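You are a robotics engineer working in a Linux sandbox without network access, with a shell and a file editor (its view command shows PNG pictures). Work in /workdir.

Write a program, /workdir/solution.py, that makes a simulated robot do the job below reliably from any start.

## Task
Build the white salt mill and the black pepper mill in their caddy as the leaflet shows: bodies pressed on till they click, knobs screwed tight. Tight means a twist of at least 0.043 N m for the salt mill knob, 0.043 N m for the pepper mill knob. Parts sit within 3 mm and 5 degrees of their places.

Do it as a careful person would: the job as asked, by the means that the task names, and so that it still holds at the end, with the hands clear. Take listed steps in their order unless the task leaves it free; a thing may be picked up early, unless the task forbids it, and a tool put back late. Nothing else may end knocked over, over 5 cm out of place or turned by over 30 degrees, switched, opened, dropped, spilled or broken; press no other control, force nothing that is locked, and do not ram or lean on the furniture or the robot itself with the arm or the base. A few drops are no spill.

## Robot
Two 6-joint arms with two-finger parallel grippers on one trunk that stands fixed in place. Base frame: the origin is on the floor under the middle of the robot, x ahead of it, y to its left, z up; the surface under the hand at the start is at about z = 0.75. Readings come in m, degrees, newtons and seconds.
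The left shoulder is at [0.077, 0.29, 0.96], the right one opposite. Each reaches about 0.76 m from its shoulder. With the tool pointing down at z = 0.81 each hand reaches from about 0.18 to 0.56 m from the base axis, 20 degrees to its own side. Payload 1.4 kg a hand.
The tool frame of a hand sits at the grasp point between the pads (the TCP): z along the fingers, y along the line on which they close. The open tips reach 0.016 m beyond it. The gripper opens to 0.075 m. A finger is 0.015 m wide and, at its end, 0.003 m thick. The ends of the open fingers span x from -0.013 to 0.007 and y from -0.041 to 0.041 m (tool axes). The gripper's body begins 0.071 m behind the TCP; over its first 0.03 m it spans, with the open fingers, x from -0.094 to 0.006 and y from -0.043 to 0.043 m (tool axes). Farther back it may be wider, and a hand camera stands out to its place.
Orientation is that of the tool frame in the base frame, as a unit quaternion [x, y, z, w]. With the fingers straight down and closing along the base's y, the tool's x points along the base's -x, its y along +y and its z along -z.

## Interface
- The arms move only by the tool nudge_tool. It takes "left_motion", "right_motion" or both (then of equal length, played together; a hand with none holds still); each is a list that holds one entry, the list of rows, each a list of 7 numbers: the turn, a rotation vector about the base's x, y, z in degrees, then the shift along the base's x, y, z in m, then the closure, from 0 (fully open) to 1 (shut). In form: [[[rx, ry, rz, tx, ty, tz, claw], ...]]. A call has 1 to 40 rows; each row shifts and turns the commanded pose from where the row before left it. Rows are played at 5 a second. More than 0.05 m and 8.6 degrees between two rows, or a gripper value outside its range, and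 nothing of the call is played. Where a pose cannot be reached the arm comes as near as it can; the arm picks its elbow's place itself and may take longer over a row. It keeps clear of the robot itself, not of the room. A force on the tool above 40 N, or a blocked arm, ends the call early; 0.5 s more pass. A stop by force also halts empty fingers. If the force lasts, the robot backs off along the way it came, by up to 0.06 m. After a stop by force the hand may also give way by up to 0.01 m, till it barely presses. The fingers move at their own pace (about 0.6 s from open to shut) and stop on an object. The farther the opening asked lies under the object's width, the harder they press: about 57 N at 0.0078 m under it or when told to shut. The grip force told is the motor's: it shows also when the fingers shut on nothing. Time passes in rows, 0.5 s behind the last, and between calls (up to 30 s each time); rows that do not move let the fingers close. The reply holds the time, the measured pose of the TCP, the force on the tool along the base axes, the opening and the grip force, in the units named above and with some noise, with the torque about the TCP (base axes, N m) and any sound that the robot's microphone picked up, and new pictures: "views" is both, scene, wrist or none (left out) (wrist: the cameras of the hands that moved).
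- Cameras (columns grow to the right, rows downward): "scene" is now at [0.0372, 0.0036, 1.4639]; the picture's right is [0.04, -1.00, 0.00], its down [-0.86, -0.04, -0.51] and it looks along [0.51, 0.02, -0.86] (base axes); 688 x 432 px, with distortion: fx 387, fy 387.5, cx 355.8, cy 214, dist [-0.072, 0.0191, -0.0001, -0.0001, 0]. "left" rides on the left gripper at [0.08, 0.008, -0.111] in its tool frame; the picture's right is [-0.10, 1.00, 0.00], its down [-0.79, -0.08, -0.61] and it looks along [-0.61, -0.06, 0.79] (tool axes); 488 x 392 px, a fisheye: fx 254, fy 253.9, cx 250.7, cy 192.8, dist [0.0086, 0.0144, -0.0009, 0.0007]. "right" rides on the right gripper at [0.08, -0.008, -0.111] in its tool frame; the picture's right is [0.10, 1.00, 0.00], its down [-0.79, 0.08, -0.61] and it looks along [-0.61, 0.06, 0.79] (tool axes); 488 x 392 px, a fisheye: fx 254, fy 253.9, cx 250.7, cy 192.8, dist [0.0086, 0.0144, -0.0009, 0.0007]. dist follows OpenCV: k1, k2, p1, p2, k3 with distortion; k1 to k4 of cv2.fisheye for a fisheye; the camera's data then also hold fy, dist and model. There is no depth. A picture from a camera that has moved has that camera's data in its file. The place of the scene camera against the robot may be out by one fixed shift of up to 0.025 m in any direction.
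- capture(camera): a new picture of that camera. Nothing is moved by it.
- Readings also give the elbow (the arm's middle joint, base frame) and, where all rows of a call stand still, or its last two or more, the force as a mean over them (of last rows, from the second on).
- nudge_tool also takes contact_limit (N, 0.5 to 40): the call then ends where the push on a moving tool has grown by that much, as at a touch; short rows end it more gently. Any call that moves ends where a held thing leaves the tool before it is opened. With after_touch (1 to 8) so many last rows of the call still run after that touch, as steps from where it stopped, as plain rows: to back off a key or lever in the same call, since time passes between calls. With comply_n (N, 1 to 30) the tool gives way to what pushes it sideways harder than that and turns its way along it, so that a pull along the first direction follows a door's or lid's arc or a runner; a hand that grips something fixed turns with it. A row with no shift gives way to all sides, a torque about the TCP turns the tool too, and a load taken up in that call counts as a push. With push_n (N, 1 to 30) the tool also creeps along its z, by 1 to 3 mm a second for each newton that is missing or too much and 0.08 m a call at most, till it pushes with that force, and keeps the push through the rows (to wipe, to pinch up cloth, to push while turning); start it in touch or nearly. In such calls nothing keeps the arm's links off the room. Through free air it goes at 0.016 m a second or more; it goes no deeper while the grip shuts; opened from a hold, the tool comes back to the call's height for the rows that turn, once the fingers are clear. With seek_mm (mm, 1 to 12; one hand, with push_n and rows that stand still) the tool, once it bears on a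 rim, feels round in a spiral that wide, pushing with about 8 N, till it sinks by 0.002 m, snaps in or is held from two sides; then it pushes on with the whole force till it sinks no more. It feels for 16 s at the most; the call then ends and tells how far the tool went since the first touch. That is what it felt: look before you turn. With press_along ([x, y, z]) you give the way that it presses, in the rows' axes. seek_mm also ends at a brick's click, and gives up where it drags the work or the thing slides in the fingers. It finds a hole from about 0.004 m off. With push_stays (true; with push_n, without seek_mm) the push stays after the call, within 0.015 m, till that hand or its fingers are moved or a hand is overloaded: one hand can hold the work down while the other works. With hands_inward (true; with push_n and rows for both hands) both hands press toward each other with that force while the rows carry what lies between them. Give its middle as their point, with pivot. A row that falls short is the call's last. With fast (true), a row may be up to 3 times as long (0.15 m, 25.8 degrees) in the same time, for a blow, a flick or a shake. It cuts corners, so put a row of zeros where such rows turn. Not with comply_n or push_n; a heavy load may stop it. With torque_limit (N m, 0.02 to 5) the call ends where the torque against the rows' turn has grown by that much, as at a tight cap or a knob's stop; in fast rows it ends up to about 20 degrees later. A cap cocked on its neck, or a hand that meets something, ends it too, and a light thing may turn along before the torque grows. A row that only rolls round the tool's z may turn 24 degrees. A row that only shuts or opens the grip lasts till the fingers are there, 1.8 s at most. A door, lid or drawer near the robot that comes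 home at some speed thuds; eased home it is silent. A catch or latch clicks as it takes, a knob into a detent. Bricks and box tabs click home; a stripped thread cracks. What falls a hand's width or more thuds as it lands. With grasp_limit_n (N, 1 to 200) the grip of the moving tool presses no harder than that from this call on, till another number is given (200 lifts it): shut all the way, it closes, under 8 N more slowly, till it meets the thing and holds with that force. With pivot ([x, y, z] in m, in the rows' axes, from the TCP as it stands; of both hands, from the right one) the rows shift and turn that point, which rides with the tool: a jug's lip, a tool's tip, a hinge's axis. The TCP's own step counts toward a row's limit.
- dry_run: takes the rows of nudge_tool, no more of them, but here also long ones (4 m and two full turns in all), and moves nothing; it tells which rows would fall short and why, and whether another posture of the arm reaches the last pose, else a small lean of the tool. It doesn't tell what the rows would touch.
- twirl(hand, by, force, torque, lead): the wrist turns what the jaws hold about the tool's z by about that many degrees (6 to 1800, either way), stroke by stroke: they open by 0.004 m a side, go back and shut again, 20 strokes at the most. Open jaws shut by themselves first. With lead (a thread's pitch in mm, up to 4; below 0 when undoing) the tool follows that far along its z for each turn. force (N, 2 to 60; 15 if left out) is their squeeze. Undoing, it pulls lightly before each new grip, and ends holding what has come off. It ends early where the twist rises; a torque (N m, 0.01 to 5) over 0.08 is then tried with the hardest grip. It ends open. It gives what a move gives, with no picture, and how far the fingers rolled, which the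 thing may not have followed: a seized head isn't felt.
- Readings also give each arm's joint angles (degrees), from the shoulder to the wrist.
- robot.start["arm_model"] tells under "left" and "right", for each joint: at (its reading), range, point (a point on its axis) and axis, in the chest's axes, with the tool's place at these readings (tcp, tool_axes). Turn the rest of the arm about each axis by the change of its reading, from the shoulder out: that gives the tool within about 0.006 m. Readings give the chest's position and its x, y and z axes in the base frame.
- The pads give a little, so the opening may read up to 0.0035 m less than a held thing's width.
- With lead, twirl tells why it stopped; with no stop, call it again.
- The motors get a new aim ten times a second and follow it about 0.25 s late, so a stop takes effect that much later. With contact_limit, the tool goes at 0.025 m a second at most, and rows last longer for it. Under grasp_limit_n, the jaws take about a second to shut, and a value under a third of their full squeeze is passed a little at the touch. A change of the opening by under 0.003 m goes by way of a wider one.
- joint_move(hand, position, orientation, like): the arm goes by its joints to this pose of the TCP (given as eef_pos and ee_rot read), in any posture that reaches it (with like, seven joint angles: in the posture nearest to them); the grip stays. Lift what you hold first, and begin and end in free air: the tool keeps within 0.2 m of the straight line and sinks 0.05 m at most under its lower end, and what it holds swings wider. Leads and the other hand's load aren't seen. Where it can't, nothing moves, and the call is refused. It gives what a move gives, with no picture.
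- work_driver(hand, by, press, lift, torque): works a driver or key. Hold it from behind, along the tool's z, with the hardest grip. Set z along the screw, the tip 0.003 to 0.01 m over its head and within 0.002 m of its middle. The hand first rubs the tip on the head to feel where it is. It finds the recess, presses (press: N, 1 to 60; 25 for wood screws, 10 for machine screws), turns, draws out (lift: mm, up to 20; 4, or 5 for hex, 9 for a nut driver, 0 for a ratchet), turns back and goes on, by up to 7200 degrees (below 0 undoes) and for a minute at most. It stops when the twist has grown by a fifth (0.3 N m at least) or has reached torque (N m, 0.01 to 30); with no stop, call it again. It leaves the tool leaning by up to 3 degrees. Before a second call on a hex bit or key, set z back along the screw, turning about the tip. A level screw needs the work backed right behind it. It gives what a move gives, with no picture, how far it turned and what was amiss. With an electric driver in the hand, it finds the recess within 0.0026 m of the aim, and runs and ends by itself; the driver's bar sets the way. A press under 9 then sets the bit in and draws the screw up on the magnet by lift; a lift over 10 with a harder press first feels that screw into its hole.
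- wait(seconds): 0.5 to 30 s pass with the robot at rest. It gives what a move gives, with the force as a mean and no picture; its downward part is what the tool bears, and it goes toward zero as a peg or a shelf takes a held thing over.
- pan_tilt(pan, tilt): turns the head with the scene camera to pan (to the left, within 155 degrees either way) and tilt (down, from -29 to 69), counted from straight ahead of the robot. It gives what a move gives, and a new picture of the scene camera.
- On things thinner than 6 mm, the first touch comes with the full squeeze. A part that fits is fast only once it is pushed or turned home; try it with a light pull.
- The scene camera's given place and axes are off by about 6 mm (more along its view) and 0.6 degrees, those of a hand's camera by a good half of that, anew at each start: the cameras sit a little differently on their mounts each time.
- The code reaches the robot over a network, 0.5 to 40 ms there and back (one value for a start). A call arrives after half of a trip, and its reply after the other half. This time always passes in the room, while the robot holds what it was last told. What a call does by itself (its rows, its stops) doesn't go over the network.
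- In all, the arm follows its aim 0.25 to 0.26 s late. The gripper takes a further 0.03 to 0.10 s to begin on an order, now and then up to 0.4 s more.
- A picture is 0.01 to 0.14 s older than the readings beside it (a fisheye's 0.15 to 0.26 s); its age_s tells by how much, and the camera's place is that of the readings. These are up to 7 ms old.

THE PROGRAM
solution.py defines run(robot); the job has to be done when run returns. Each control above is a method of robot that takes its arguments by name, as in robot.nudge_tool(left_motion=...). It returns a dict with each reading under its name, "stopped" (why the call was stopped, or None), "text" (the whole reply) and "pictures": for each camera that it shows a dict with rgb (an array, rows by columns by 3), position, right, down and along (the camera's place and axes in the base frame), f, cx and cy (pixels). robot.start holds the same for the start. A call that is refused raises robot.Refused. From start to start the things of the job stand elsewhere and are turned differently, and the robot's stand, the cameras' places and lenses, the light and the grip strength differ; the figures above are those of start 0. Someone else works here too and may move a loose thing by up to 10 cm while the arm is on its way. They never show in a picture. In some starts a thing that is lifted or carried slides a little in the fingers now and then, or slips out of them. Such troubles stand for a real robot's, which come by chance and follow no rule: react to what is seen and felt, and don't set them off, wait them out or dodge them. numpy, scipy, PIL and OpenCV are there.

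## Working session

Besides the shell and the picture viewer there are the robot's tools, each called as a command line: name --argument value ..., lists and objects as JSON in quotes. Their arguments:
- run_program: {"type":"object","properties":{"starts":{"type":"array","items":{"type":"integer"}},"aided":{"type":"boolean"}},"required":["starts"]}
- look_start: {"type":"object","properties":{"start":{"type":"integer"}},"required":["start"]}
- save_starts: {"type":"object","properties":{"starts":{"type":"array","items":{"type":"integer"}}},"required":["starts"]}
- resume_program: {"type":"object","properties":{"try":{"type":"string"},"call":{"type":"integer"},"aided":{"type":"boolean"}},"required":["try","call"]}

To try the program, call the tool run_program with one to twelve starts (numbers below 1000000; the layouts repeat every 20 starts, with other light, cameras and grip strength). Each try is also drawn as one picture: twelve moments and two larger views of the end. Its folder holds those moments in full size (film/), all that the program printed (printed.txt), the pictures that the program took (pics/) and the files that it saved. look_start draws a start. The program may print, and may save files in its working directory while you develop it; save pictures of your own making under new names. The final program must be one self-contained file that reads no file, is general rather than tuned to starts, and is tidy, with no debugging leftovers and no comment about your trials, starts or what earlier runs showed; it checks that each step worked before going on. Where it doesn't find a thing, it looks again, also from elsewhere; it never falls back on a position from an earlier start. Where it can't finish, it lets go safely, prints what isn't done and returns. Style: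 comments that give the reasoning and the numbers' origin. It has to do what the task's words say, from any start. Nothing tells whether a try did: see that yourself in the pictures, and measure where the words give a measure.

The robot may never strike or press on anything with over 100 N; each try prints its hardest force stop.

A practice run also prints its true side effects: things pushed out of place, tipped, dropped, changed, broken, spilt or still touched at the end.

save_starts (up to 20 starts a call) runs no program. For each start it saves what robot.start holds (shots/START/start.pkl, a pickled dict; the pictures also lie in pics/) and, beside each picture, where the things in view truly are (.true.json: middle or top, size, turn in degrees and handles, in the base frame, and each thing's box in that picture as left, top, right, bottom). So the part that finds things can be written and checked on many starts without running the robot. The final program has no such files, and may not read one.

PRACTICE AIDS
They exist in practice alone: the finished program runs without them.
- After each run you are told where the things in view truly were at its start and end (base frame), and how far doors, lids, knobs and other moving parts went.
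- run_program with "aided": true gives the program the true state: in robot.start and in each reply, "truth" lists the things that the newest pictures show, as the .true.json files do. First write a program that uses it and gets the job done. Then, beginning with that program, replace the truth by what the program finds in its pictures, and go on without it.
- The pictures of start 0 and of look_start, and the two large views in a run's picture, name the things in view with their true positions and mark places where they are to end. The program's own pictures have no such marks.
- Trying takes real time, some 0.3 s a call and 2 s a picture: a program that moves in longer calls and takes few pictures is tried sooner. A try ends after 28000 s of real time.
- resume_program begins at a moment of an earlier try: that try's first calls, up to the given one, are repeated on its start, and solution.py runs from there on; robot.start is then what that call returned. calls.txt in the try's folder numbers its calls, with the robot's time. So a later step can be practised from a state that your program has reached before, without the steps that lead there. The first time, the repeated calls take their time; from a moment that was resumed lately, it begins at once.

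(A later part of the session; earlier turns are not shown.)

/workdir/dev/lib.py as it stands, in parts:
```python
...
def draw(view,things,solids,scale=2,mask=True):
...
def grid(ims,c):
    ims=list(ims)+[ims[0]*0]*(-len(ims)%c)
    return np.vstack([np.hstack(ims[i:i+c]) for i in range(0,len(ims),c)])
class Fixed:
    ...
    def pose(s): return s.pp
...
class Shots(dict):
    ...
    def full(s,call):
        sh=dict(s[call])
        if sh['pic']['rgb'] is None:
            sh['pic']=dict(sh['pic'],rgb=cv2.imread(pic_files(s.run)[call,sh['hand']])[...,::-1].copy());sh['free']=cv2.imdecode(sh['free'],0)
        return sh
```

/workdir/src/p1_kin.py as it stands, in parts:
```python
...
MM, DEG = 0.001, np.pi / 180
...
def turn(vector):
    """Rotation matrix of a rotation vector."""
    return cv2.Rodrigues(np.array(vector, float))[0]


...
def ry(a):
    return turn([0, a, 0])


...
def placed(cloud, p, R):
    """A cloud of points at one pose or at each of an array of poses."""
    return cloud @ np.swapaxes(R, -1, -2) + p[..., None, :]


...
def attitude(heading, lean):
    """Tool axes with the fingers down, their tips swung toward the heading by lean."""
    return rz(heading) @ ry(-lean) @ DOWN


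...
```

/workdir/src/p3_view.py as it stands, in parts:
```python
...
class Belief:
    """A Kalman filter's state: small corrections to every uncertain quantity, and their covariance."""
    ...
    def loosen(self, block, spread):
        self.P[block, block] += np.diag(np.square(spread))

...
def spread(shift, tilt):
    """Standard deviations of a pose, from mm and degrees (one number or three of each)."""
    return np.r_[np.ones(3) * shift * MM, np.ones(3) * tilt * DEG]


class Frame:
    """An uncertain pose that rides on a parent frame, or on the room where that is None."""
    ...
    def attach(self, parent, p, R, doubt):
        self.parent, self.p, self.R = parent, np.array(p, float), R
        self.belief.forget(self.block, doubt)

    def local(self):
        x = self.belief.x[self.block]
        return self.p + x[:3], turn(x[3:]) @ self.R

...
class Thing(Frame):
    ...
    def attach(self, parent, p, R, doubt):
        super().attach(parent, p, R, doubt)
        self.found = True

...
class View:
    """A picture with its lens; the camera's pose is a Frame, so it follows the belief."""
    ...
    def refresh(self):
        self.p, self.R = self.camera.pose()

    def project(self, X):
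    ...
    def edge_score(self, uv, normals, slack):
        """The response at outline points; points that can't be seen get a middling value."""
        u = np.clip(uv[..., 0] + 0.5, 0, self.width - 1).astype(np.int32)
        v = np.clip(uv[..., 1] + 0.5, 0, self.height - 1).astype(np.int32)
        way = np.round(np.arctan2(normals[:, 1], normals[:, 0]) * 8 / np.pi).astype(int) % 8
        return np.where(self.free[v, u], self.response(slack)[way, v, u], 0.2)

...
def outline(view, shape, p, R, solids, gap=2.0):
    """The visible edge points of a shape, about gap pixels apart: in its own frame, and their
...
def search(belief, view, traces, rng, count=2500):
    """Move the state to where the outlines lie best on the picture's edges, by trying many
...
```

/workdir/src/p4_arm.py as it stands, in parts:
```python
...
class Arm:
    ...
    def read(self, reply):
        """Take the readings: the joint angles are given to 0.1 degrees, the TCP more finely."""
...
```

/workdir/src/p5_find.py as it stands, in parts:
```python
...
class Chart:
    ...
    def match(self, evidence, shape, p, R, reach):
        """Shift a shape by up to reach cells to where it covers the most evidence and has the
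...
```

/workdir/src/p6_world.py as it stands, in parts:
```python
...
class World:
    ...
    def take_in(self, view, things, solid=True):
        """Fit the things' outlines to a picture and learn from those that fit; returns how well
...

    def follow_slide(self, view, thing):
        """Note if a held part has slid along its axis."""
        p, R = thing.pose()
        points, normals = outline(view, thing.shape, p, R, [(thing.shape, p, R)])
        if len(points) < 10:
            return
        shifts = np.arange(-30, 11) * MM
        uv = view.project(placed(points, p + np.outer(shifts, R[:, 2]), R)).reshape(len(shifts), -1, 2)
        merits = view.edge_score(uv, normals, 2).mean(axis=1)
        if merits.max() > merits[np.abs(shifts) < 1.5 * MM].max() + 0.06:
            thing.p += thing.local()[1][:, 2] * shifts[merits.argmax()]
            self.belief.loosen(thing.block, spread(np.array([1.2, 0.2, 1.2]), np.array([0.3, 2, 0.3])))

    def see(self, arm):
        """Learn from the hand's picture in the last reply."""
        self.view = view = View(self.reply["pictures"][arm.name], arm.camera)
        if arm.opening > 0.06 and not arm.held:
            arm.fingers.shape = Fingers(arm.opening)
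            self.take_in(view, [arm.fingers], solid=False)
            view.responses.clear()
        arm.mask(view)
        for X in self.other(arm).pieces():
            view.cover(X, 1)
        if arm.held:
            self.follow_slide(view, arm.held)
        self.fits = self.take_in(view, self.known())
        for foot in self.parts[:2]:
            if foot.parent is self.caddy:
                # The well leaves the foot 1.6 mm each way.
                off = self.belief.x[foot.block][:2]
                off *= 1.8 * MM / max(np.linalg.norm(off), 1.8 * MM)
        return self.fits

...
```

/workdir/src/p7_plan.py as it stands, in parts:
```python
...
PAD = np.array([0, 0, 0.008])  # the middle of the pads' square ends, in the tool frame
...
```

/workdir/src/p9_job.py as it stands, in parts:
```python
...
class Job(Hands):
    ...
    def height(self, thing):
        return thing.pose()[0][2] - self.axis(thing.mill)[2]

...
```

View /workdir/tmp/a.png

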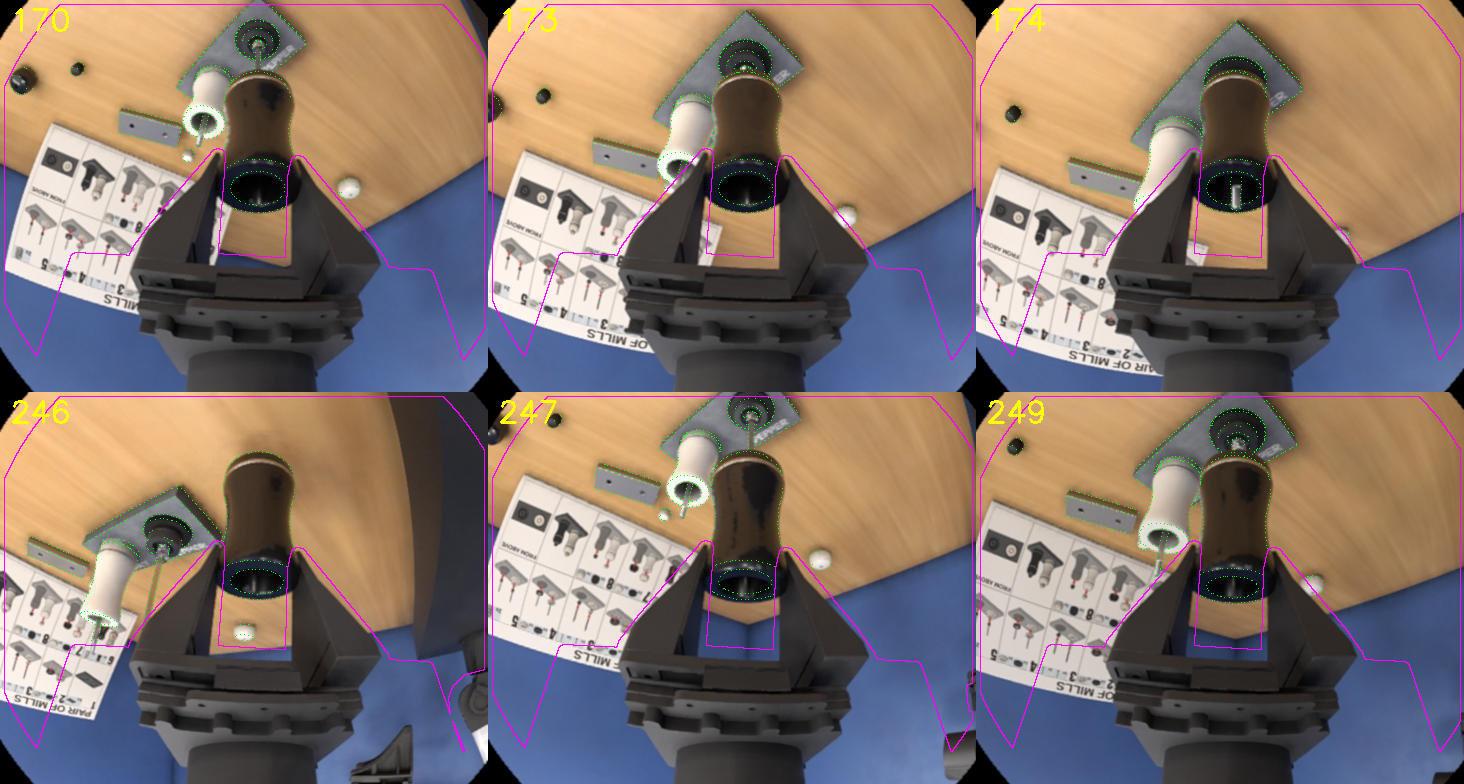

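```bash
cd /workdir; export OMP_NUM_THREADS=1; cat dev/lib.py | head -60; cat > dev/slides.py <<'E'
import sys,re,glob,numpy as np
np.set_printoptions(precision=1,suppress=True)
for f in sorted(sum((glob.glob(f'/workdir/runs/{p}*/log.txt') for p in sys.argv[1:]),[])):
    last=None;ctx=''
    for l in open(f):
        if not l.startswith(' '): ctx=l.split('(')[0]
        if 'SLIDE' in l: print('    ',f.split('/')[3],l.strip())
        m=re.match(r' look (\d+).* \| (\w+ \w+) err \[(.*?)\] tilt (\d+)/([\d.]+) inhand \[(.*?)\]',l)
        if not l.startswith(' look'): continue
        if not m: last=None;continue
        ih=np.array(m[6].split(),float);nm=m[2];tag=nm[0]+nm.split()[1][:2]
        s=re.search(tag+r':(\d+)',l);s=int(s[1]) if s else -1
        if last and last[0]==nm and (np.linalg.norm((ih-last[1])[[0,2]])>1.8 or last[2]-s>22): print(f.split('/')[3],m[1],ctx,nm,'d',ih-last[1],'sup',last[2],s,'tilt',last[3],'->',m[4],m[5])
        last=nm,ih,s,m[4]
E
python3 dev/slides.py 022 024
```

```text
# loads the sources into this namespace, with dev helpers
import glob,pickle,time,sys,os
for _f in sorted(glob.glob('/workdir/src/p[0-9]*.py')): exec(compile(open(_f).read(),_f,'exec'))
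np.set_printoptions(precision=2,suppress=True,linewidth=200)
def draw(view,things,solids,scale=2,mask=True):
    im=cv2.resize(view.rgb[...,::-1],None,fx=scale,fy=scale,interpolation=cv2.INTER_CUBIC)
    for t in things:
        p,R=t.pose()
        for q in view.project(outline(view,t.shape,p,R,solids,gap=max(.5,4/scale))[0]@R.T+p):
            x,y=np.round((q+.5)*scale-.5).astype(int);im[y,x]=(0,255,0)
    if mask:
        m=cv2.resize(view.free,None,fx=scale,fy=scale,interpolation=cv2.INTER_NEAREST);im[cv2.morphologyEx(m,cv2.MORPH_GRADIENT,np.ones((2,2)))>0]=(255,0,255)
    return im
def grid(ims,c):
    ims=list(ims)+[ims[0]*0]*(-len(ims)%c)
    return np.vstack([np.hstack(ims[i:i+c]) for i in range(0,len(ims),c)])
class Fixed:
    def __init__(s,p,R,kind=None): s.pp=(p,R);s.shape=SHAPES.get(kind)
    def pose(s): return s.pp
def shot_view(sh):
    v=View(sh['pic'],Fixed(*sh['cam']));v.free=sh['free'];return v
def shot_things(sh): return {n:Fixed(*p,n.split()[-1]) for n,p in sh['things'].items()}
def shot_image(sh,scale=2,overlay=True):
    v=shot_view(sh);T=shot_things(sh).values()
    im=draw(v,T if overlay else [],[(t.shape,*t.pose()) for t in T],scale,mask=overlay);cv2.putText(im,str(sh['call']),(10,30),0,1,(0,255,255),2);return im
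@lru_cache(40)
def pic_files(run):
    L=pickle.load(open(run+'/log.pkl','rb'));out={}
    for h in SIDE:
        files=sorted(glob.glob(f'{run}/pics/*_{h}.png'),key=lambda f:int(os.path.basename(f).split('_')[0]))[1:]
        calls=[k for k,r in enumerate(L) if k and r['args'].get('views')=='wrist' and h+'_motion' in r['args']]
        assert len(files)==len(calls),(len(files),len(calls))
        out.update({(k,h):f for k,f in zip(calls,files)})
    return out
class Shots(dict):
    def __init__(s,run):
        s.run=glob.glob(f'/workdir/runs/{run}*')[0];s.update({sh['call']:sh for sh in pickle.load(open(s.run+'/shots.pkl','rb'))})
    def full(s,call):
        sh=dict(s[call])
        if sh['pic']['rgb'] is None:
            sh['pic']=dict(sh['pic'],rgb=cv2.imread(pic_files(s.run)[call,sh['hand']])[...,::-1].copy());sh['free']=cv2.imdecode(sh['free'],0)
        return sh
024_start128 19 rest salt foot d [-2.6 -3.9  0.9] sup 77 73 tilt 0 -> 1 0.3
024_start128 106 rest pepper foot d [ 1.7 -4.7 -1.7] sup 78 78 tilt 0 -> 0 0.4
024_start128 119 rest salt shaft d [-2.  -1.2  0.6] sup 82 77 tilt 0 -> 0 0.9
024_start128 139 rest pepper shaft d [-3.9  2.2  2. ] sup 84 81 tilt 0 -> 0 0.5
024_start128 153 rest salt ring d [-2.7 -3.6  3.4] sup 76 85 tilt 1 -> 0 0.3
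024_start128 173 rest pepper ring d [-4.3 -3.3 -0.9] sup 85 81 tilt 0 -> 0 0.3
024_start128 190 rest salt spring d [-12.4  11.7  -6.1] sup 77 70 tilt 1 -> 1 0.6
024_start128 207 rest pepper spring d [1.1 1.4 1.5] sup 74 84 tilt 0 -> 0 0.1
024_start128 241 rest pepper body d [-3.8  1.3  5.7] sup 84 88 tilt 1 -> 0 0.8
024_start128 264 rest salt head d [-2.1 -4.9  1.6] sup 70 75 tilt 1 -> 1 0.3
024_start128 277 rest salt head d [-1.8 -0.7  0.5] sup 76 73 tilt 1 -> 0 0.4
024_start128 286 nod salt head d [ 2.3 -1.7 -1.2] sup 73 77 tilt 1 -> 2 1.1
024_start128 288 nod salt head d [ 1.9 -2.7 -0.3] sup 77 76 tilt 2 -> 1 1.1
024_start128 300 nod salt head d [-2.4  3.   0.6] sup 73 74 tilt 2 -> 1 0.9
024_start128 315 rest salt head d [ 2.9 -2.2 -1.5] sup 72 73 tilt 0 -> 1 0.4
024_start128 323 nod salt head d [ 2.2 -2.6 -2. ] sup 74 57 tilt 1 -> 0 0.4
024_start128 338 rest pepper head d [-2.4  6.   2.7] sup 78 72 tilt 1 -> 0 0.9
024_start128 348 nod pepper head d [ 2.6 -2.4 -2.2] sup 66 67 tilt 2 -> 3 1.9
024_start129 21 rest salt foot d [ 1.9  1.2 -0.1] sup 79 81 tilt 0 -> 0 0.5
024_start129 81 rest salt ring d [4.3 1.3 1.8] sup 87 80 tilt 2 -> 1 0.1
024_start129 84 rest salt ring d [-0.3 -1.   0.1] sup 80 50 tilt 1 -> 1 0.2
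024_start129 123 nod salt spring d [-0.7 -0.2 -0.6] sup 69 41 tilt 1 -> 1 0.4
024_start129 144 rest pepper spring d [3.  6.1 1.5] sup 75 73 tilt 0 -> 1 0.4
024_start130 44 rest pepper foot d [ 4.5 -3.9 -1.3] sup 81 76 tilt 0 -> 1 0.3
024_start130 57 rest salt shaft d [ 2.2 -1.  -1.9] sup 82 72 tilt 1 -> 1 0.1
024_start130 144 rest pepper spring d [-11.1   4.   -6.1] sup 68 66 tilt 1 -> 0 0.5
024_start130 162 rest salt body d [ 3.4 -0.6  0.2] sup 84 86 tilt 0 -> 0 0.3
024_start130 177 rest pepper body d [ 3.6 -3.7 -1.4] sup 86 91 tilt 1 -> 0 0.3
024_start130 223 rest pepper head d [ 5.  -2.1 -3.1] sup 88 77 tilt 1 -> 1 0.1
024_start130 259 rest pepper knob d [ 2.1 -0.4 -1.1] sup 92 93 tilt 0 -> 1 0.2
024_start131 48 rest salt shaft d [ 2.2  1.8 -0.2] sup 76 86 tilt 0 -> 0 0.5
024_start131 80 rest salt ring d [-1.8  5.8  2.6] sup 71 78 tilt 0 -> 1 0.6
024_start131 102 rest pepper ring d [2.9 4.9 2.4] sup 89 82 tilt 0 -> 0 0.3
024_start131 119 rest salt spring d [-0.9  4.1  2.5] sup 86 70 tilt 0 -> 1 0.6
     024_start131 SLIDE salt spring [ 4.9 -0.   5. ]
024_start131 139 rest pepper spring d [3.7 4.6 3.3] sup 71 75 tilt 1 -> 1 0.6
024_start131 170 rest pepper body d [ 1.5  0.4 -1.8] sup 88 47 tilt 1 -> 2 0.2
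024_start131 247 rest pepper body d [ 0.6 -1.5 -4.6] sup 89 33 tilt 0 -> 3 0.6
     024_start131 SLIDE pepper body [-1.3  0.  -2.7]
024_start131 261 feel pepper body d [ 2.2 -0.7 -0.8] sup 59 46 tilt 2 -> 3 0.6
024_start131 317 rest pepper body d [-9.2  6.1 10.2] sup 88 83 tilt 1 -> 1 0.5
024_start131 335 rest salt head d [ 5.2  1.2 -2. ] sup 66 60 tilt 1 -> 0 0.3
024_start131 344 nod salt head d [-4.7 -0.2  2.6] sup 60 60 tilt 1 -> 2 1.1
024_start131 346 nod salt head d [-4.7  1.7  2.6] sup 60 51 tilt 2 -> 0 0.5
024_start131 360 rest pepper head d [-1.9 15.8  0.6] sup 87 89 tilt 0 -> 0 0.4
024_start131 373 nod pepper head d [-2.6 -3.3  0.8] sup 75 57 tilt 2 -> 0 0.5
     024_start131 SLIDE salt knob [-1.4  0.  -1.4]
024_start131 387 rest salt knob d [-2.7 -2.8  1.9] sup 83 87 tilt 2 -> 1 0.4
024_start131 401 rest pepper knob d [-1.7  6.7  0.8] sup 94 75 tilt 0 -> 1 0.6
     024_start132 SLIDE salt foot [-1.1  0.  -1.6]
024_start132 21 rest salt foot d [-2.6  6.9  0.1] sup 78 76 tilt 0 -> 0 0.6
024_start132 36 rest pepper foot d [10.  -8.9 -3.8] sup 85 82 tilt 1 -> 1 0.5
024_start132 90 rest salt ring d [ 10.8 -15.1   3.9] sup 85 80 tilt 0 -> 0 0.7
024_start132 109 rest pepper ring d [1.7 1.  1.2] sup 90 86 tilt 0 -> 2 1.4
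024_start132 130 rest salt spring d [  5.7 -11.9   3.5] sup -1 -1 tilt 1 -> 1 0.2
024_start132 172 nod salt body d [-0.2 -0.1  0.1] sup 77 52 tilt 0 -> 0 1.9
024_start132 184 rest pepper body d [ 3.2 -0.7 -1.6] sup 88 84 tilt 1 -> 1 0.4
024_start132 257 rest pepper head d [ 8.4 -7.8 -4.3] sup 86 77 tilt 0 -> 0 0.5
024_start132 265 nod pepper head d [-3.7  0.9  1. ] sup 73 74 tilt 2 -> 2 1.2
024_start132 268 nod pepper head d [-2.7  3.1  1. ] sup 74 68 tilt 2 -> 0 0.2
024_start132 304 rest pepper knob d [ 2.2 -1.7 -0.3] sup 94 97 tilt 0 -> 0 0.4
024_start133 40 rest pepper foot d [ 1.9  3.4 -0.4] sup 85 76 tilt 1 -> 1 0.5
024_start133 88 rest salt ring d [-1.9  5.9  0.3] sup 87 88 tilt 0 -> 0 0.6
024_start133 122 rest salt spring d [ 2.3 -0.3  1.3] sup 78 30 tilt 0 -> 1 0.8
     024_start133 SLIDE salt spring [-11.4   0.1  22.3]
     024_start133 SLIDE salt head [-2.5 -0.  -4.3]
024_start133 372 nod pepper knob d [ 0.   0.6 -0.9] sup 86 63 tilt 1 -> 1 0.8
     024_start134 SLIDE salt ring [ 1.9  0.  -5.7]
024_start134 98 rest pepper ring d [-1.3 -0.1  1.4] sup 74 75 tilt 0 -> 0 0.7
     024_start134 SLIDE salt spring [ 3.2  0.  -7.3]
024_start134 187 feel pepper body d [ 1.2  0.4 -1.8] sup 75 50 tilt 1 -> 2 0.8
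024_start135 22 rest salt foot d [3.5 8.9 0.1] sup 79 82 tilt 0 -> 0 0.5
024_start135 119 rest salt shaft d [ 2.9  4.7 -2.5] sup 79 77 tilt 1 -> 0 0.3
024_start135 151 rest salt ring d [ 8.6 16.4  3.6] sup 77 76 tilt 1 -> 2 0.4
024_start135 171 rest pepper ring d [ -5.8 -16.8  -3. ] sup 80 58 tilt 0 -> 0 0.5
024_start135 189 rest salt spring d [ 5.3 17.4  2.2] sup 83 68 tilt 1 -> 1 0.5
     024_start135 SLIDE pepper spring [-1.5 -0.  -1.4]
024_start135 206 rest pepper spring d [-3.1 -0.1  4.2] sup 59 77 tilt 2 -> 1 0.4
024_start135 226 rest salt body d [ 5.1 10.6 -0.1] sup 78 59 tilt 1 -> 1 0.5
024_start135 255 rest pepper body d [ 3.  -4.4 -1. ] sup 89 90 tilt 1 -> 0 0.6
024_start135 282 rest salt head d [ 2.8  4.2 -1.1] sup 77 73 tilt 1 -> 1 0.7
024_start135 315 rest pepper head d [ 8.5  0.5 -9. ] sup 44 61 tilt 1 -> 1 0.6
024_start135 334 rest salt knob d [ 2.9 13.4 -0.8] sup 91 93 tilt 0 -> 1 0.5
024_start135 353 rest pepper knob d [ 0.2  1.1 -0.9] sup 95 65 tilt 0 -> 0 0.3
024_start136 38 rest pepper foot d [-1.6 -0.7  1. ] sup 76 71 tilt 1 -> 0 0.7
024_start136 52 rest salt shaft d [ 2.3  2.  -0.7] sup 80 81 tilt 0 -> 0 0.2
024_start136 119 rest salt spring d [-2.   0.8 -0.8] sup 53 67 tilt 0 -> 0 0.4
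024_start136 239 rest pepper head d [-2.5  0.6  3.5] sup 45 55 tilt 1 -> 1 1.1
024_start136 261 rest salt knob d [ 3.1  3.4 -3. ] sup 69 69 tilt 0 -> 0 0.1
024_start137 37 rest pepper foot d [-1.8  3.8  2.3] sup 74 71 tilt 0 -> 0 0.3
     024_start137 SLIDE salt spring [-9.7 -0.  21.9]
024_start137 138 nod salt spring d [-0.1 -0.2 -0.2] sup 68 -1 tilt 0 -> 1 0.2
024_start137 148 rest pepper spring d [-13.9   5.8  -6.1] sup 47 41 tilt 1 -> 1 1.8
024_start137 167 rest salt body d [1.4 1.9 1.5] sup 80 78 tilt 0 -> 1 0.6
024_start137 169 rest salt body d [ 0.1 -0.4 -2. ] sup 78 80 tilt 1 -> 0 0.1
024_start137 189 rest pepper body d [-3.2  2.1  4.1] sup 78 72 tilt 1 -> 1 0.7
024_start137 209 rest salt head d [-1.6 16.2  1.1] sup 64 28 tilt 1 -> 1 0.3
024_start137 238 rest pepper head d [-2.5 10.1  0.4] sup 82 77 tilt 1 -> 0 0.3
024_start137 247 nod pepper head d [ 1.6 -2.1 -1.6] sup 68 74 tilt 2 -> 2 1.1
024_start137 280 rest pepper knob d [-2.   3.8  1.3] sup 95 94 tilt 0 -> 1 0.5
024_start138 22 withdraw salt foot d [-2.2  3.3  1.9] sup 80 81 tilt 0 -> 1 1.1
024_start138 98 rest salt ring d [-3.   1.8  0.4] sup 82 73 tilt 0 -> 2 0.5
024_start138 110 rest salt ring d [-4.7 -1.1  1.8] sup 89 37 tilt 0 -> 3 0.9
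024_start138 117 feel salt ring d [-2.  -0.1  0.2] sup 54 54 tilt 2 -> 1 0.7
024_start138 125 nod salt ring d [-3.   0.   2.8] sup 58 46 tilt 2 -> 3 0.9
     024_start138 SLIDE salt ring [-3.5  0.2  7.2]
024_start138 174 rest salt ring d [ 1.6 -0.6  2.2] sup 63 21 tilt 2 -> 3 0.7
024_start138 186 rest salt ring d [-2.5  0.   0.4] sup 74 66 tilt 0 -> 1 1.0
024_start138 239 rest pepper spring d [ 3.2  1.2 -0.4] sup 69 59 tilt 0 -> 0 0.1
024_start138 274 rest pepper body d [-0.7 -1.6  1.8] sup 78 84 tilt 0 -> 2 1.2
     024_start138 SLIDE salt head [-3.5 -0.  -3.6]
024_start139 97 rest salt ring d [8.2 9.1 3.9] sup 87 81 tilt 0 -> 1 0.3
024_start139 136 rest salt spring d [ 4.5  1.8 -2.7] sup 77 70 tilt 0 -> 1 0.2
     024_start139 SLIDE salt spring [3.9 0.  4.5]
024_start139 152 rest pepper spring d [-6.6 -7.6 -4. ] sup -1 -1 tilt 0 -> 0 0.4
024_start139 172 rest salt body d [-2.3 -1.6  0. ] sup 86 76 tilt 1 -> 0 0.1
024_start139 196 nod pepper body d [ 0.7  0.4 -1.7] sup 71 57 tilt 0 -> 1 0.2
024_start139 197 feel pepper body d [-0.7 -0.6  1.9] sup 57 72 tilt 1 -> 1 1.2
024_start139 211 rest salt head d [ 1.4  1.  -1.6] sup 64 60 tilt 1 -> 2 0.4
024_start139 248 nod pepper head d [-1.6 -0.7  1.7] sup 75 64 tilt 2 -> 2 1.6
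024_start139 265 nod pepper head d [ 1.8  0.5 -1.1] sup 61 73 tilt 1 -> 2 1.5
024_start139 285 rest pepper head d [-1.7  3.2  1.7] sup 63 62 tilt 0 -> 1 0.2
```

```bash
cd /workdir; export OMP_NUM_THREADS=1; cat > dev/slide2.py <<'E'
exec(open('/workdir/dev/lib.py').read())
class W(World):
    def __init__(s): s.belief=Belief();s.rng=np.random.default_rng(0)
def setup(sh):
    w=W();tool=Frame(w.belief,None,*sh['tool']);cam=Frame(w.belief,None,*sh['cam'])
    v=View(sh['pic'],cam);v.free=sh['free'];n=sh['held'];t=Thing(w.belief,n.split()[1],n.split()[0])
    p,R=sh['things'][n];o,A=sh['tool'];t.attach(tool,(p-o)@A,A.T@R,spread(.15,.1));return w,v,t
def trial(w,v,t):
    f0=w.take_in(v,[t]).get(t,0);x=w.belief.x.copy();P=w.belief.P.copy()
    w.belief.loosen(t.block,spread(np.array([3,.3,3]),np.array([.3,3,.3])))
    f1=w.take_in(v,[t]).get(t,0);d=(w.belief.x-x)[t.block]
    return f0,f1,d
if __name__=='__main__':
  for run in sys.argv[1:]:
    S=Shots(run);last=None
    for c,sh in S.items():
        if not sh['held'] or sh['held'] not in sh['things']: continue
        s=sh['sup'].get(sh['held'],1)
        if s>.66: continue
        w,v,t=setup(S.full(c));t0=time.time();f0,f1,d=trial(w,v,t)
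        if f1>f0+.06:
            u=sh['truth'].get(sh['held']);R=t.pose()[1]
            print(run,c,sh['held'],'sup %.2f %.2f -> %.2f'%(s,f0,f1),d[[0,2]]*1000,'%.1f'%(d[4]/DEG),'tilt true',u and u['tilt'],'was %.1f now %.1f'%(np.arccos(sh['things'][sh['held']][1][2,2])/DEG,np.arccos(R[2,2])/DEG),'cpu %.2f'%(time.time()-t0),flush=True)
E
python3 dev/slide2.py 024_start131 024_start138 | awk 'NR%2==1' | head -90
```

```text
024_start131 127 salt spring sup 0.57 0.60 -> 0.71 [-0.54  0.28] -2.2 tilt true 0 was 0.2 now 2.4 cpu 0.16
024_start131 170 pepper body sup 0.47 0.47 -> 0.67 [-2.59  3.07] 0.6 tilt true 2 was 0.2 now 0.5 cpu 0.21
024_start131 174 pepper body sup 0.51 0.54 -> 0.71 [-2.66  3.32] 0.6 tilt true 2 was 0.3 now 0.8 cpu 0.19
024_start131 178 pepper body sup 0.48 0.50 -> 0.68 [-2.66  3.05] 0.4 tilt true 2 was 0.3 now 0.7 cpu 0.20
024_start131 180 pepper body sup 0.49 0.52 -> 0.69 [-2.63  3.22] 0.5 tilt true 3 was 0.5 now 1.0 cpu 0.19
024_start131 186 pepper body sup 0.49 0.51 -> 0.68 [-2.56  2.87] 0.4 tilt true 3 was 0.4 now 0.9 cpu 0.19
024_start131 188 pepper body sup 0.49 0.52 -> 0.69 [-2.66  3.02] 0.4 tilt true 2 was 0.3 now 0.7 cpu 0.22
024_start131 190 pepper body sup 0.52 0.53 -> 0.70 [-2.83  3.28] 0.4 tilt true 1 was 0.7 now 0.3 cpu 0.20
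024_start131 196 pepper body sup 0.50 0.51 -> 0.69 [-2.79  3.16] 0.3 tilt true 2 was 0.1 now 0.5 cpu 0.19
024_start131 198 pepper body sup 0.50 0.53 -> 0.69 [-2.81  3.24] 0.3 tilt true 3 was 0.7 now 1.0 cpu 0.19
024_start131 204 pepper body sup 0.49 0.51 -> 0.71 [-2.78  3.16] 0.3 tilt true 3 was 0.6 now 1.0 cpu 0.19
024_start131 206 pepper body sup 0.51 0.53 -> 0.72 [-2.68  2.95] 0.3 tilt true 2 was 0.4 now 0.6 cpu 0.21
024_start131 208 pepper body sup 0.54 0.54 -> 0.68 [-2.86  3.08] 0.2 tilt true 1 was 0.6 now 0.3 cpu 0.19
024_start131 212 pepper body sup 0.51 0.52 -> 0.68 [-2.88  3.17] 0.3 tilt true 2 was 0.3 now 0.5 cpu 0.19
024_start131 214 pepper body sup 0.52 0.52 -> 0.69 [-2.82  3.02] 0.2 tilt true 2 was 0.2 now 0.4 cpu 0.21
024_start131 220 pepper body sup 0.51 0.50 -> 0.68 [-2.98  3.11] 0.1 tilt true 2 was 0.5 now 0.4 cpu 0.18
024_start131 222 pepper body sup 0.51 0.53 -> 0.68 [-3.03  3.21] 0.1 tilt true 2 was 0.4 now 0.5 cpu 0.19
024_start131 224 pepper body sup 0.56 0.55 -> 0.72 [-2.98  3.08] 0.1 tilt true 1 was 0.9 now 0.8 cpu 0.19
024_start131 230 pepper body sup 0.51 0.53 -> 0.71 [-2.62  2.61] 0.2 tilt true 2 was 0.2 now 0.1 cpu 0.19
024_start131 232 pepper body sup 0.54 0.55 -> 0.70 [-2.9   2.99] 0.1 tilt true 2 was 0.5 now 0.5 cpu 0.19
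024_start131 234 pepper body sup 0.53 0.54 -> 0.70 [-2.81  2.89] 0.2 tilt true 1 was 0.9 now 0.7 cpu 0.19
024_start131 238 pepper body sup 0.54 0.58 -> 0.70 [-2.17  2.56] 0.6 tilt true 2 was 0.2 now 0.9 cpu 0.22
024_start131 247 pepper body sup 0.33 0.34 -> 0.61 [-3.08  0.54] 1.6 tilt true 3 was 0.6 now 2.2 cpu 0.19
024_start131 261 pepper body sup 0.46 0.44 -> 0.63 [ 1.88 -0.51] 1.7 tilt true 3 was 0.6 now 2.3 cpu 0.18
024_start131 263 pepper body sup 0.47 0.45 -> 0.63 [ 1.99 -0.7 ] 1.6 tilt true 3 was 0.5 now 1.6 cpu 0.19
024_start131 267 pepper body sup 0.49 0.49 -> 0.62 [ 1.81 -0.47] 1.6 tilt true 4 was 0.8 now 2.5 cpu 0.20
024_start131 269 pepper body sup 0.48 0.47 -> 0.62 [ 1.84 -0.61] 1.6 tilt true 4 was 1.2 now 2.8 cpu 0.19
024_start131 272 pepper body sup 0.48 0.48 -> 0.65 [ 1.89 -0.69] 1.6 tilt true 4 was 1.2 now 2.8 cpu 0.19
024_start131 274 pepper body sup 0.48 0.47 -> 0.63 [ 1.92 -0.71] 1.6 tilt true 4 was 0.7 now 2.4 cpu 0.19
024_start131 276 pepper body sup 0.48 0.49 -> 0.63 [ 1.82 -0.61] 1.5 tilt true 2 was 0.4 now 1.3 cpu 0.24
024_start131 282 pepper body sup 0.48 0.49 -> 0.63 [ 1.93 -0.86] 1.5 tilt true 4 was 0.7 now 2.3 cpu 0.19
024_start131 284 pepper body sup 0.48 0.49 -> 0.64 [ 1.75 -0.59] 1.5 tilt true 4 was 0.8 now 2.5 cpu 0.22
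024_start131 290 pepper body sup 0.50 0.51 -> 0.65 [ 1.66 -0.47] 1.4 tilt true 3 was 0.7 now 1.6 cpu 0.19
024_start131 292 pepper body sup 0.51 0.51 -> 0.64 [ 1.84 -0.76] 1.5 tilt true 3 was 0.7 now 2.4 cpu 0.20
024_start131 294 pepper body sup 0.48 0.49 -> 0.62 [ 1.81 -0.7 ] 1.5 tilt true 3 was 0.1 now 1.5 cpu 0.20
024_start131 299 pepper body sup 0.50 0.50 -> 0.65 [ 2.01 -0.92] 1.5 tilt true 3 was 0.6 now 2.2 cpu 0.20
024_start131 301 pepper body sup 0.50 0.48 -> 0.63 [ 1.89 -0.84] 1.4 tilt true 3 was 0.7 now 2.2 cpu 0.20
024_start131 303 pepper body sup 0.47 0.46 -> 0.61 [ 1.65 -0.71] 1.3 tilt true 3 was 0.1 now 1.4 cpu 0.18
024_start131 307 pepper body sup 0.47 0.49 -> 0.62 [ 1.61 -0.36] 1.5 tilt true 3 was 0.1 now 1.7 cpu 0.19
024_start131 347 salt head sup 0.52 0.52 -> 0.60 [-0.01 -0.48] -0.7 tilt true 0 was 0.5 now 0.3 cpu 0.19
024_start131 374 pepper head sup 0.55 0.55 -> 0.62 [ 2.69 -2.63] 1.9 tilt true 1 was 0.5 now 2.4 cpu 0.18
024_start138 88 pepper shaft sup 0.62 0.63 -> 0.70 [-1.23 -0.21] -2.4 tilt true 1 was 0.3 now 2.7 cpu 0.14
024_start138 111 salt ring sup 0.37 0.41 -> 0.67 [-0.1   1.84] 0.8 tilt true 3 was 0.1 now 0.7 cpu 0.18
024_start138 113 salt ring sup 0.56 0.51 -> 0.61 [-2.19  4.03] -1.2 tilt true 2 was 0.4 now 1.5 cpu 0.18
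024_start138 116 salt ring sup 0.55 0.55 -> 0.62 [-1.84  3.28] -1.1 tilt true 2 was 0.4 now 1.1 cpu 0.18
024_start138 118 salt ring sup 0.58 0.56 -> 0.68 [-1.57  2.91] -0.7 tilt true 2 was 0.2 now 0.5 cpu 0.19
024_start138 121 salt ring sup 0.59 0.60 -> 0.71 [-1.33  2.54] -0.5 tilt true 2 was 0.4 now 0.2 cpu 0.19
024_start138 123 salt ring sup 0.58 0.58 -> 0.69 [-1.72  3.11] -0.7 tilt true 2 was 0.4 now 0.6 cpu 0.20
024_start138 125 salt ring sup 0.47 0.46 -> 0.67 [-2.2   4.75] -1.0 tilt true 3 was 0.9 now 1.1 cpu 0.20
024_start138 131 salt ring sup 0.45 0.44 -> 0.64 [-2.23  4.77] -0.8 tilt true 3 was 0.9 now 0.6 cpu 0.18
024_start138 133 salt ring sup 0.48 0.45 -> 0.63 [-2.17  4.81] -0.3 tilt true 2 was 1.0 now 0.8 cpu 0.17
024_start138 139 salt ring sup 0.52 0.47 -> 0.67 [-2.55  5.48] -0.2 tilt true 1 was 1.9 now 1.7 cpu 0.18
024_start138 141 salt ring sup 0.43 0.42 -> 0.66 [-2.76  5.55] -0.8 tilt true 1 was 0.7 now 0.4 cpu 0.18
024_start138 143 salt ring sup 0.48 0.45 -> 0.64 [-2.78  5.84] 0.0 tilt true 1 was 1.0 now 1.0 cpu 0.18
024_start138 149 salt ring sup 0.47 0.45 -> 0.63 [-2.82  6.1 ] 0.8 tilt true 1 was 0.7 now 1.5 cpu 0.18
024_start138 157 salt ring sup 0.47 0.50 -> 0.60 [-1.31  2.69] -0.6 tilt true 2 was 0.3 now 0.5 cpu 0.18
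024_start138 159 salt ring sup 0.49 0.49 -> 0.64 [-2.84  6.03] 0.4 tilt true 2 was 1.3 now 1.6 cpu 0.18
024_start138 166 salt ring sup 0.48 0.45 -> 0.66 [-2.95  6.12] 0.4 tilt true 2 was 0.1 now 0.5 cpu 0.18
024_start138 168 salt ring sup 0.50 0.47 -> 0.67 [-3.22  6.49] 0.3 tilt true 2 was 0.5 now 0.7 cpu 0.18
024_start138 170 salt ring sup 0.47 0.42 -> 0.64 [-2.76  6.  ] 0.7 tilt true 2 was 0.5 now 1.1 cpu 0.18
024_start138 175 salt ring sup 0.27 0.38 -> 0.86 [0.42 0.82] -0.1 tilt true 2 was 0.5 now 0.3 cpu 0.18
024_start138 207 pepper ring sup 0.60 0.58 -> 0.64 [-0.68  0.37] -2.3 tilt true 1 was 0.2 now 2.3 cpu 0.19
024_start138 211 pepper ring sup 0.50 0.49 -> 0.63 [-1.65 -0.28] -5.8 tilt true 1 was 1.1 now 5.9 cpu 0.19
024_start138 240 pepper spring sup 0.63 0.63 -> 0.76 [-2.48 -0.75] -3.4 tilt true 1 was 0.1 now 3.4 cpu 0.16
024_start138 245 pepper spring sup 0.31 0.30 -> 0.55 [ 0.53 -0.01] -0.4 tilt true 1 was 0.1 now 0.5 cpu 0.16
024_start138 350 salt knob sup 0.62 0.67 -> 0.75 [ 1.64 -2.07] 1.2 tilt true 1 was 0.3 now 1.6 cpu 0.17
```

```bash
cd /workdir; export OMP_NUM_THREADS=1; cat > /tmp/z.py <<'E'
import sys;sys.argv=['x']
exec(open('/workdir/dev/slide2.py').read().split("if __name__")[0])
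S=Shots('024_start131');ims=[]
for c,re in((169,0),(170,0),(170,1),(170,2)):
    w,v,t=setup(S.full(c))
    if re==1: print(trial(w,v,t))
    if re==2:
        x=w.belief.x.copy();w.belief.loosen(t.block,spread(3,3));print(w.take_in(v,[t]),w.take_in(v,[t]),(w.belief.x-x)[t.block]*[1e3,1e3,1e3,57,57,57])
    im=draw(v,[t],[(t.shape,*t.pose())],4,mask=False);ims.append(im[60*4:225*4,210*4:310*4])
cv2.imwrite('/workdir/tmp/a.png',grid(ims,4))
E
python3 /tmp/z.py
```

```text
(np.float64(0.4652406254833158), np.float64(0.6690154198612956), array([-0.  ,  0.  ,  0.  , -0.  ,  0.01,  0.  ]))
{<__main__.Thing object at 0x7f311942afd0>: np.float64(0.7490032078025517)} {<__main__.Thing object at 0x7f311942afd0>: np.float64(0.7540988298729501)} [-1.68  2.05  2.24 -1.09  1.04  0.21]
```

View /workdir/tmp/a.png

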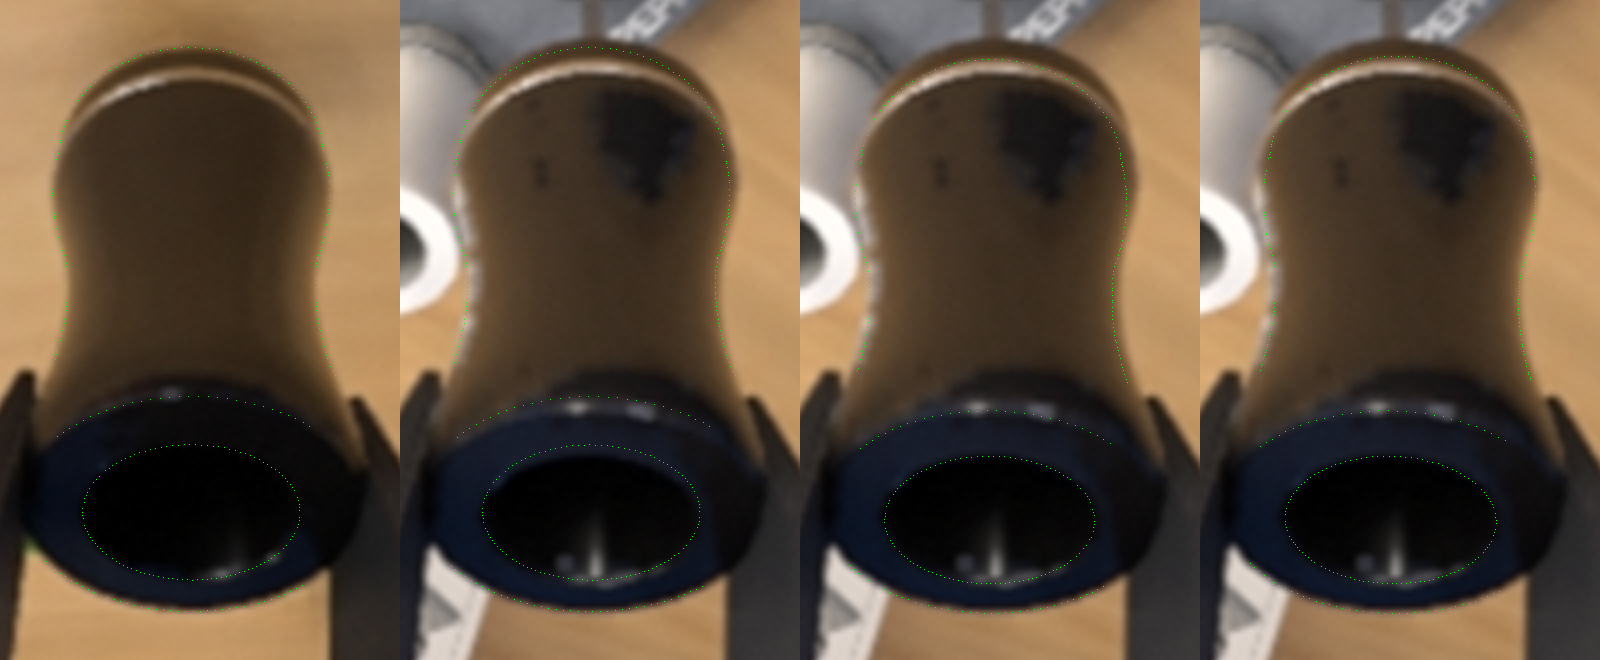

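```bash
cd /workdir; export OMP_NUM_THREADS=1; cat > /tmp/z.py <<'E'
import sys;A=sys.argv[1:];sys.argv=['x']
exec(open('/workdir/dev/slide2.py').read().split("if __name__")[0])
rng=np.random.default_rng(0)
for a in A:
    run,c0,c=a.split(':');S=Shots('024_start'+run);sh0=S.full(int(c0));w0,v0,t0=setup(sh0);p0,R0=t0.local()
    out=[]
    for k in range(40):
        w,v,t=setup(S.full(int(c)));sw=turn(rng.standard_normal(3)*[1,3,1]*DEG)
        t.attach(t.parent,PAD+sw@(p0-PAD)+R0[:,2]*rng.standard_normal()*2*MM,sw@R0,spread(1,1))
        w.take_in(v,[t]);w.belief.loosen(t.block,spread(1,1));f=w.take_in(v,[t])[t];p,R=t.local()
        h=(PAD-p0)@R0[:,2]
        out.append((f,((p+h*R[:,2])-(p0+h*R0[:,2]))@(attitude(0,0).T@attitude(0,0))*1000,np.cross(R0[:,2],R[:,2])/DEG))
    out.sort(key=lambda o:-o[0]);print(a,sh0['held'],'ref',sh0['sup'][sh0['held']].round(2),'axis',R0[:,2])
    for o in out[:12:3]: print('  %.2f'%o[0],'pad shift',o[1],'swivel',o[2])
E
python3 /tmp/z.py 131:169:170 131:246:247 131:260:261 134:186:187 138:109:110 137:208:209 135:352:353 2>&1 | tail -50
```

```text
131:169:170 pepper body ref 0.88 axis [-0.26  0.   -0.97]
  0.84 pad shift [-0.4   0.11 -0.47] swivel [-0.61  2.62  0.17]
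  0.83 pad shift [-0.38  0.12 -0.5 ] swivel [-0.61  2.62  0.17]
  0.83 pad shift [-0.39  0.09 -0.47] swivel [-0.64  2.63  0.18]
  0.83 pad shift [-0.38  0.11 -0.5 ] swivel [-0.62  2.62  0.17]
131:246:247 pepper body ref 0.9 axis [-0.42  0.01 -0.91]
  0.88 pad shift [-0.51  0.01 -3.85] swivel [-0.14  3.21  0.08]
  0.87 pad shift [-0.48  0.02 -3.91] swivel [-0.12  3.19  0.08]
  0.86 pad shift [-0.51 -0.   -3.88] swivel [-0.15  3.21  0.09]
  0.86 pad shift [-0.51  0.   -3.86] swivel [-0.14  3.2   0.08]
131:260:261 pepper body ref 0.6 axis [-0.45  0.   -0.89]
  0.77 pad shift [ 5.06 -0.36 -5.86] swivel [0.02 3.45 0.  ]
  0.67 pad shift [-0.03  0.19  0.36] swivel [-0.49  1.8   0.25]
  0.66 pad shift [ 2.06  0.26 -2.2 ] swivel [-0.33  2.37  0.18]
  0.66 pad shift [-0.34  0.2   0.78] swivel [-0.46  1.81  0.24]
134:186:187 pepper body ref 0.75 axis [-0.51 -0.01 -0.86]
  0.77 pad shift [ 0.77  0.02 -0.88] swivel [ 0.16  2.7  -0.12]
  0.76 pad shift [ 0.79  0.03 -0.89] swivel [ 0.17  2.71 -0.13]
  0.76 pad shift [ 0.79  0.03 -0.89] swivel [ 0.18  2.71 -0.13]
  0.73 pad shift [-1.1  -0.05  1.35] swivel [ 0.36  2.11 -0.24]
Traceback (most recent call last):
  File "/tmp/z.py", line 5, in <module>
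    run,c0,c=a.split(':');S=Shots('024_start'+run);sh0=S.full(int(c0));w0,v0,t0=setup(sh0);p0,R0=t0.local()
                                                       ~~~~~~^^^^^^^^^
  File "<string>", line 39, in full
KeyError: 109
```

```bash
cd /workdir; export OMP_NUM_THREADS=1; python3 - <<'E'
import re
s=open('src/p6_world.py').read()
a=s.index('    def follow_slide');b=s.index('    def see(')
s=s[:a]+'''    def follow_slide(self, view, thing):
        """A held part may slide along its axis and swivel between the pads. The likeliest such
        moves are fitted to the picture, and one is believed if it fits clearly better than none."""
        def fit_at(p, R):
            kept = thing.p, thing.R, self.belief.x.copy(), self.belief.P.copy()
            thing.attach(thing.parent, p, R, doubt)
            fit = self.take_in(view, [thing]).get(thing, 0)
            thing.p, thing.R, self.belief.x, self.belief.P = kept
            view.refresh()
            return fit

        (p, R), doubt = thing.local(), spread(np.array([0.7, 0.3, 0.7]), np.array([0.4, 0.7, 0.3]))
        points, normals = outline(view, thing.shape, *thing.pose(), [(thing.shape, *thing.pose())])
        if len(points) < 10:
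            return
        poses = [(PAD + ry(swivel * DEG) @ (p + slide * MM * R[:, 2] - PAD), ry(swivel * DEG) @ R)
                 for slide in sorted(range(-16, 8), key=abs) for swivel in sorted(range(-6, 7), key=abs)]
        uv = view.project(placed(placed(points, *map(np.array, zip(*poses))), *thing.parent.pose()))
        merits = view.edge_score(uv.reshape(len(poses), -1, 2), normals, 1).mean(axis=1)
        if merits.max() > merits[0] + 0.03:
            best = [0, *np.argsort(-merits)[:4]]
            k = best[np.argmax([fit_at(*poses[k]) + 0.1 * (k == 0) for k in best])]
            if k:
                thing.attach(thing.parent, *poses[k], doubt)

'''+s[b:]
s=s.replace('''        if arm.held:
            self.follow_slide''','''        # A spring's coils have edges everywhere, so its outline would fit at any height.
        if arm.held and arm.held.kind != "spring":
            self.follow_slide''')
open('src/p6_world.py','w').write(s)
E
cat > dev/slide3.py <<'E'
import sys;A=sys.argv[1:];sys.argv=['x']
exec(open('/workdir/dev/slide2.py').read().split("if __name__")[0])
for run in A:
    S=Shots(run);last=None;n=0;T=0
    for c,sh in S.items():
        if not sh['held'] or sh['held'] not in sh['things'] or 'spring' in sh['held']: last=None;continue
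        w,v,t=setup(S.full(c))
        if last and last[0]==sh['held']: t.attach(t.parent,*last[1],spread(.15,.1))
        p0,R0=t.local();t0=time.process_time();w.follow_slide(v,t);T+=time.process_time()-t0;n+=1
        moved=(t.local()[0]!=p0).any();f=w.take_in(v,[t]).get(t,0);p,R=t.local()
        if moved:
            u=sh['truth'].get(sh['held']);h=(PAD-p0)@R0[:,2]
            print(run[-3:],c,sh['held'],'prev %.2f logged %.2f now %.2f'%(last[2] if last else -1,sh['sup'].get(sh['held'],0),f),'slide %.1f swivel %.1f'%(((p+h*R[:,2])-(p0+h*R0[:,2]))@R0[:,2]*1000,np.cross(R0[:,2],R[:,2])[1]/DEG),'tilt true',u and u['tilt'],'was %.1f now %.1f'%(np.arccos(sh['things'][sh['held']][1][2,2])/DEG,np.arccos(t.pose()[1][2,2])/DEG),flush=True)
        last=sh['held'],(p,R),f
    print(run,n,'cpu %.2f'%(T/n))
E
(python3 dev/slide3.py 024_start1{28,29,30,31,32,33} > /tmp/s1.txt 2>&1 &  python3 dev/slide3.py 024_start1{34,35,36,37,38,39} > /tmp/s2.txt 2>&1; wait); cat /tmp/s1.txt /tmp/s2.txt
```

```text
024_start128 132 cpu 0.11
024_start129 69 cpu 0.10
024_start130 73 cpu 0.13
131 170 pepper body prev 0.88 logged 0.47 now 0.80 slide 0.5 swivel 2.7 tilt true 2 was 0.2 now 2.5
131 247 pepper body prev 0.90 logged 0.33 now 0.86 slide 3.6 swivel 3.3 tilt true 3 was 0.6 now 3.8
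131 261 pepper body prev 0.79 logged 0.46 now 0.76 slide 0.3 swivel 2.1 tilt true 3 was 0.6 now 4.1
024_start131 162 cpu 0.13
024_start132 81 cpu 0.12
024_start133 124 cpu 0.12
024_start134 67 cpu 0.10
024_start135 123 cpu 0.12
024_start136 73 cpu 0.12
024_start137 82 cpu 0.13
138 113 salt ring prev 0.48 logged 0.56 now 0.63 slide -6.5 swivel -2.0 tilt true 2 was 0.4 now 2.0
024_start138 121 cpu 0.12
024_start139 92 cpu 0.11
```

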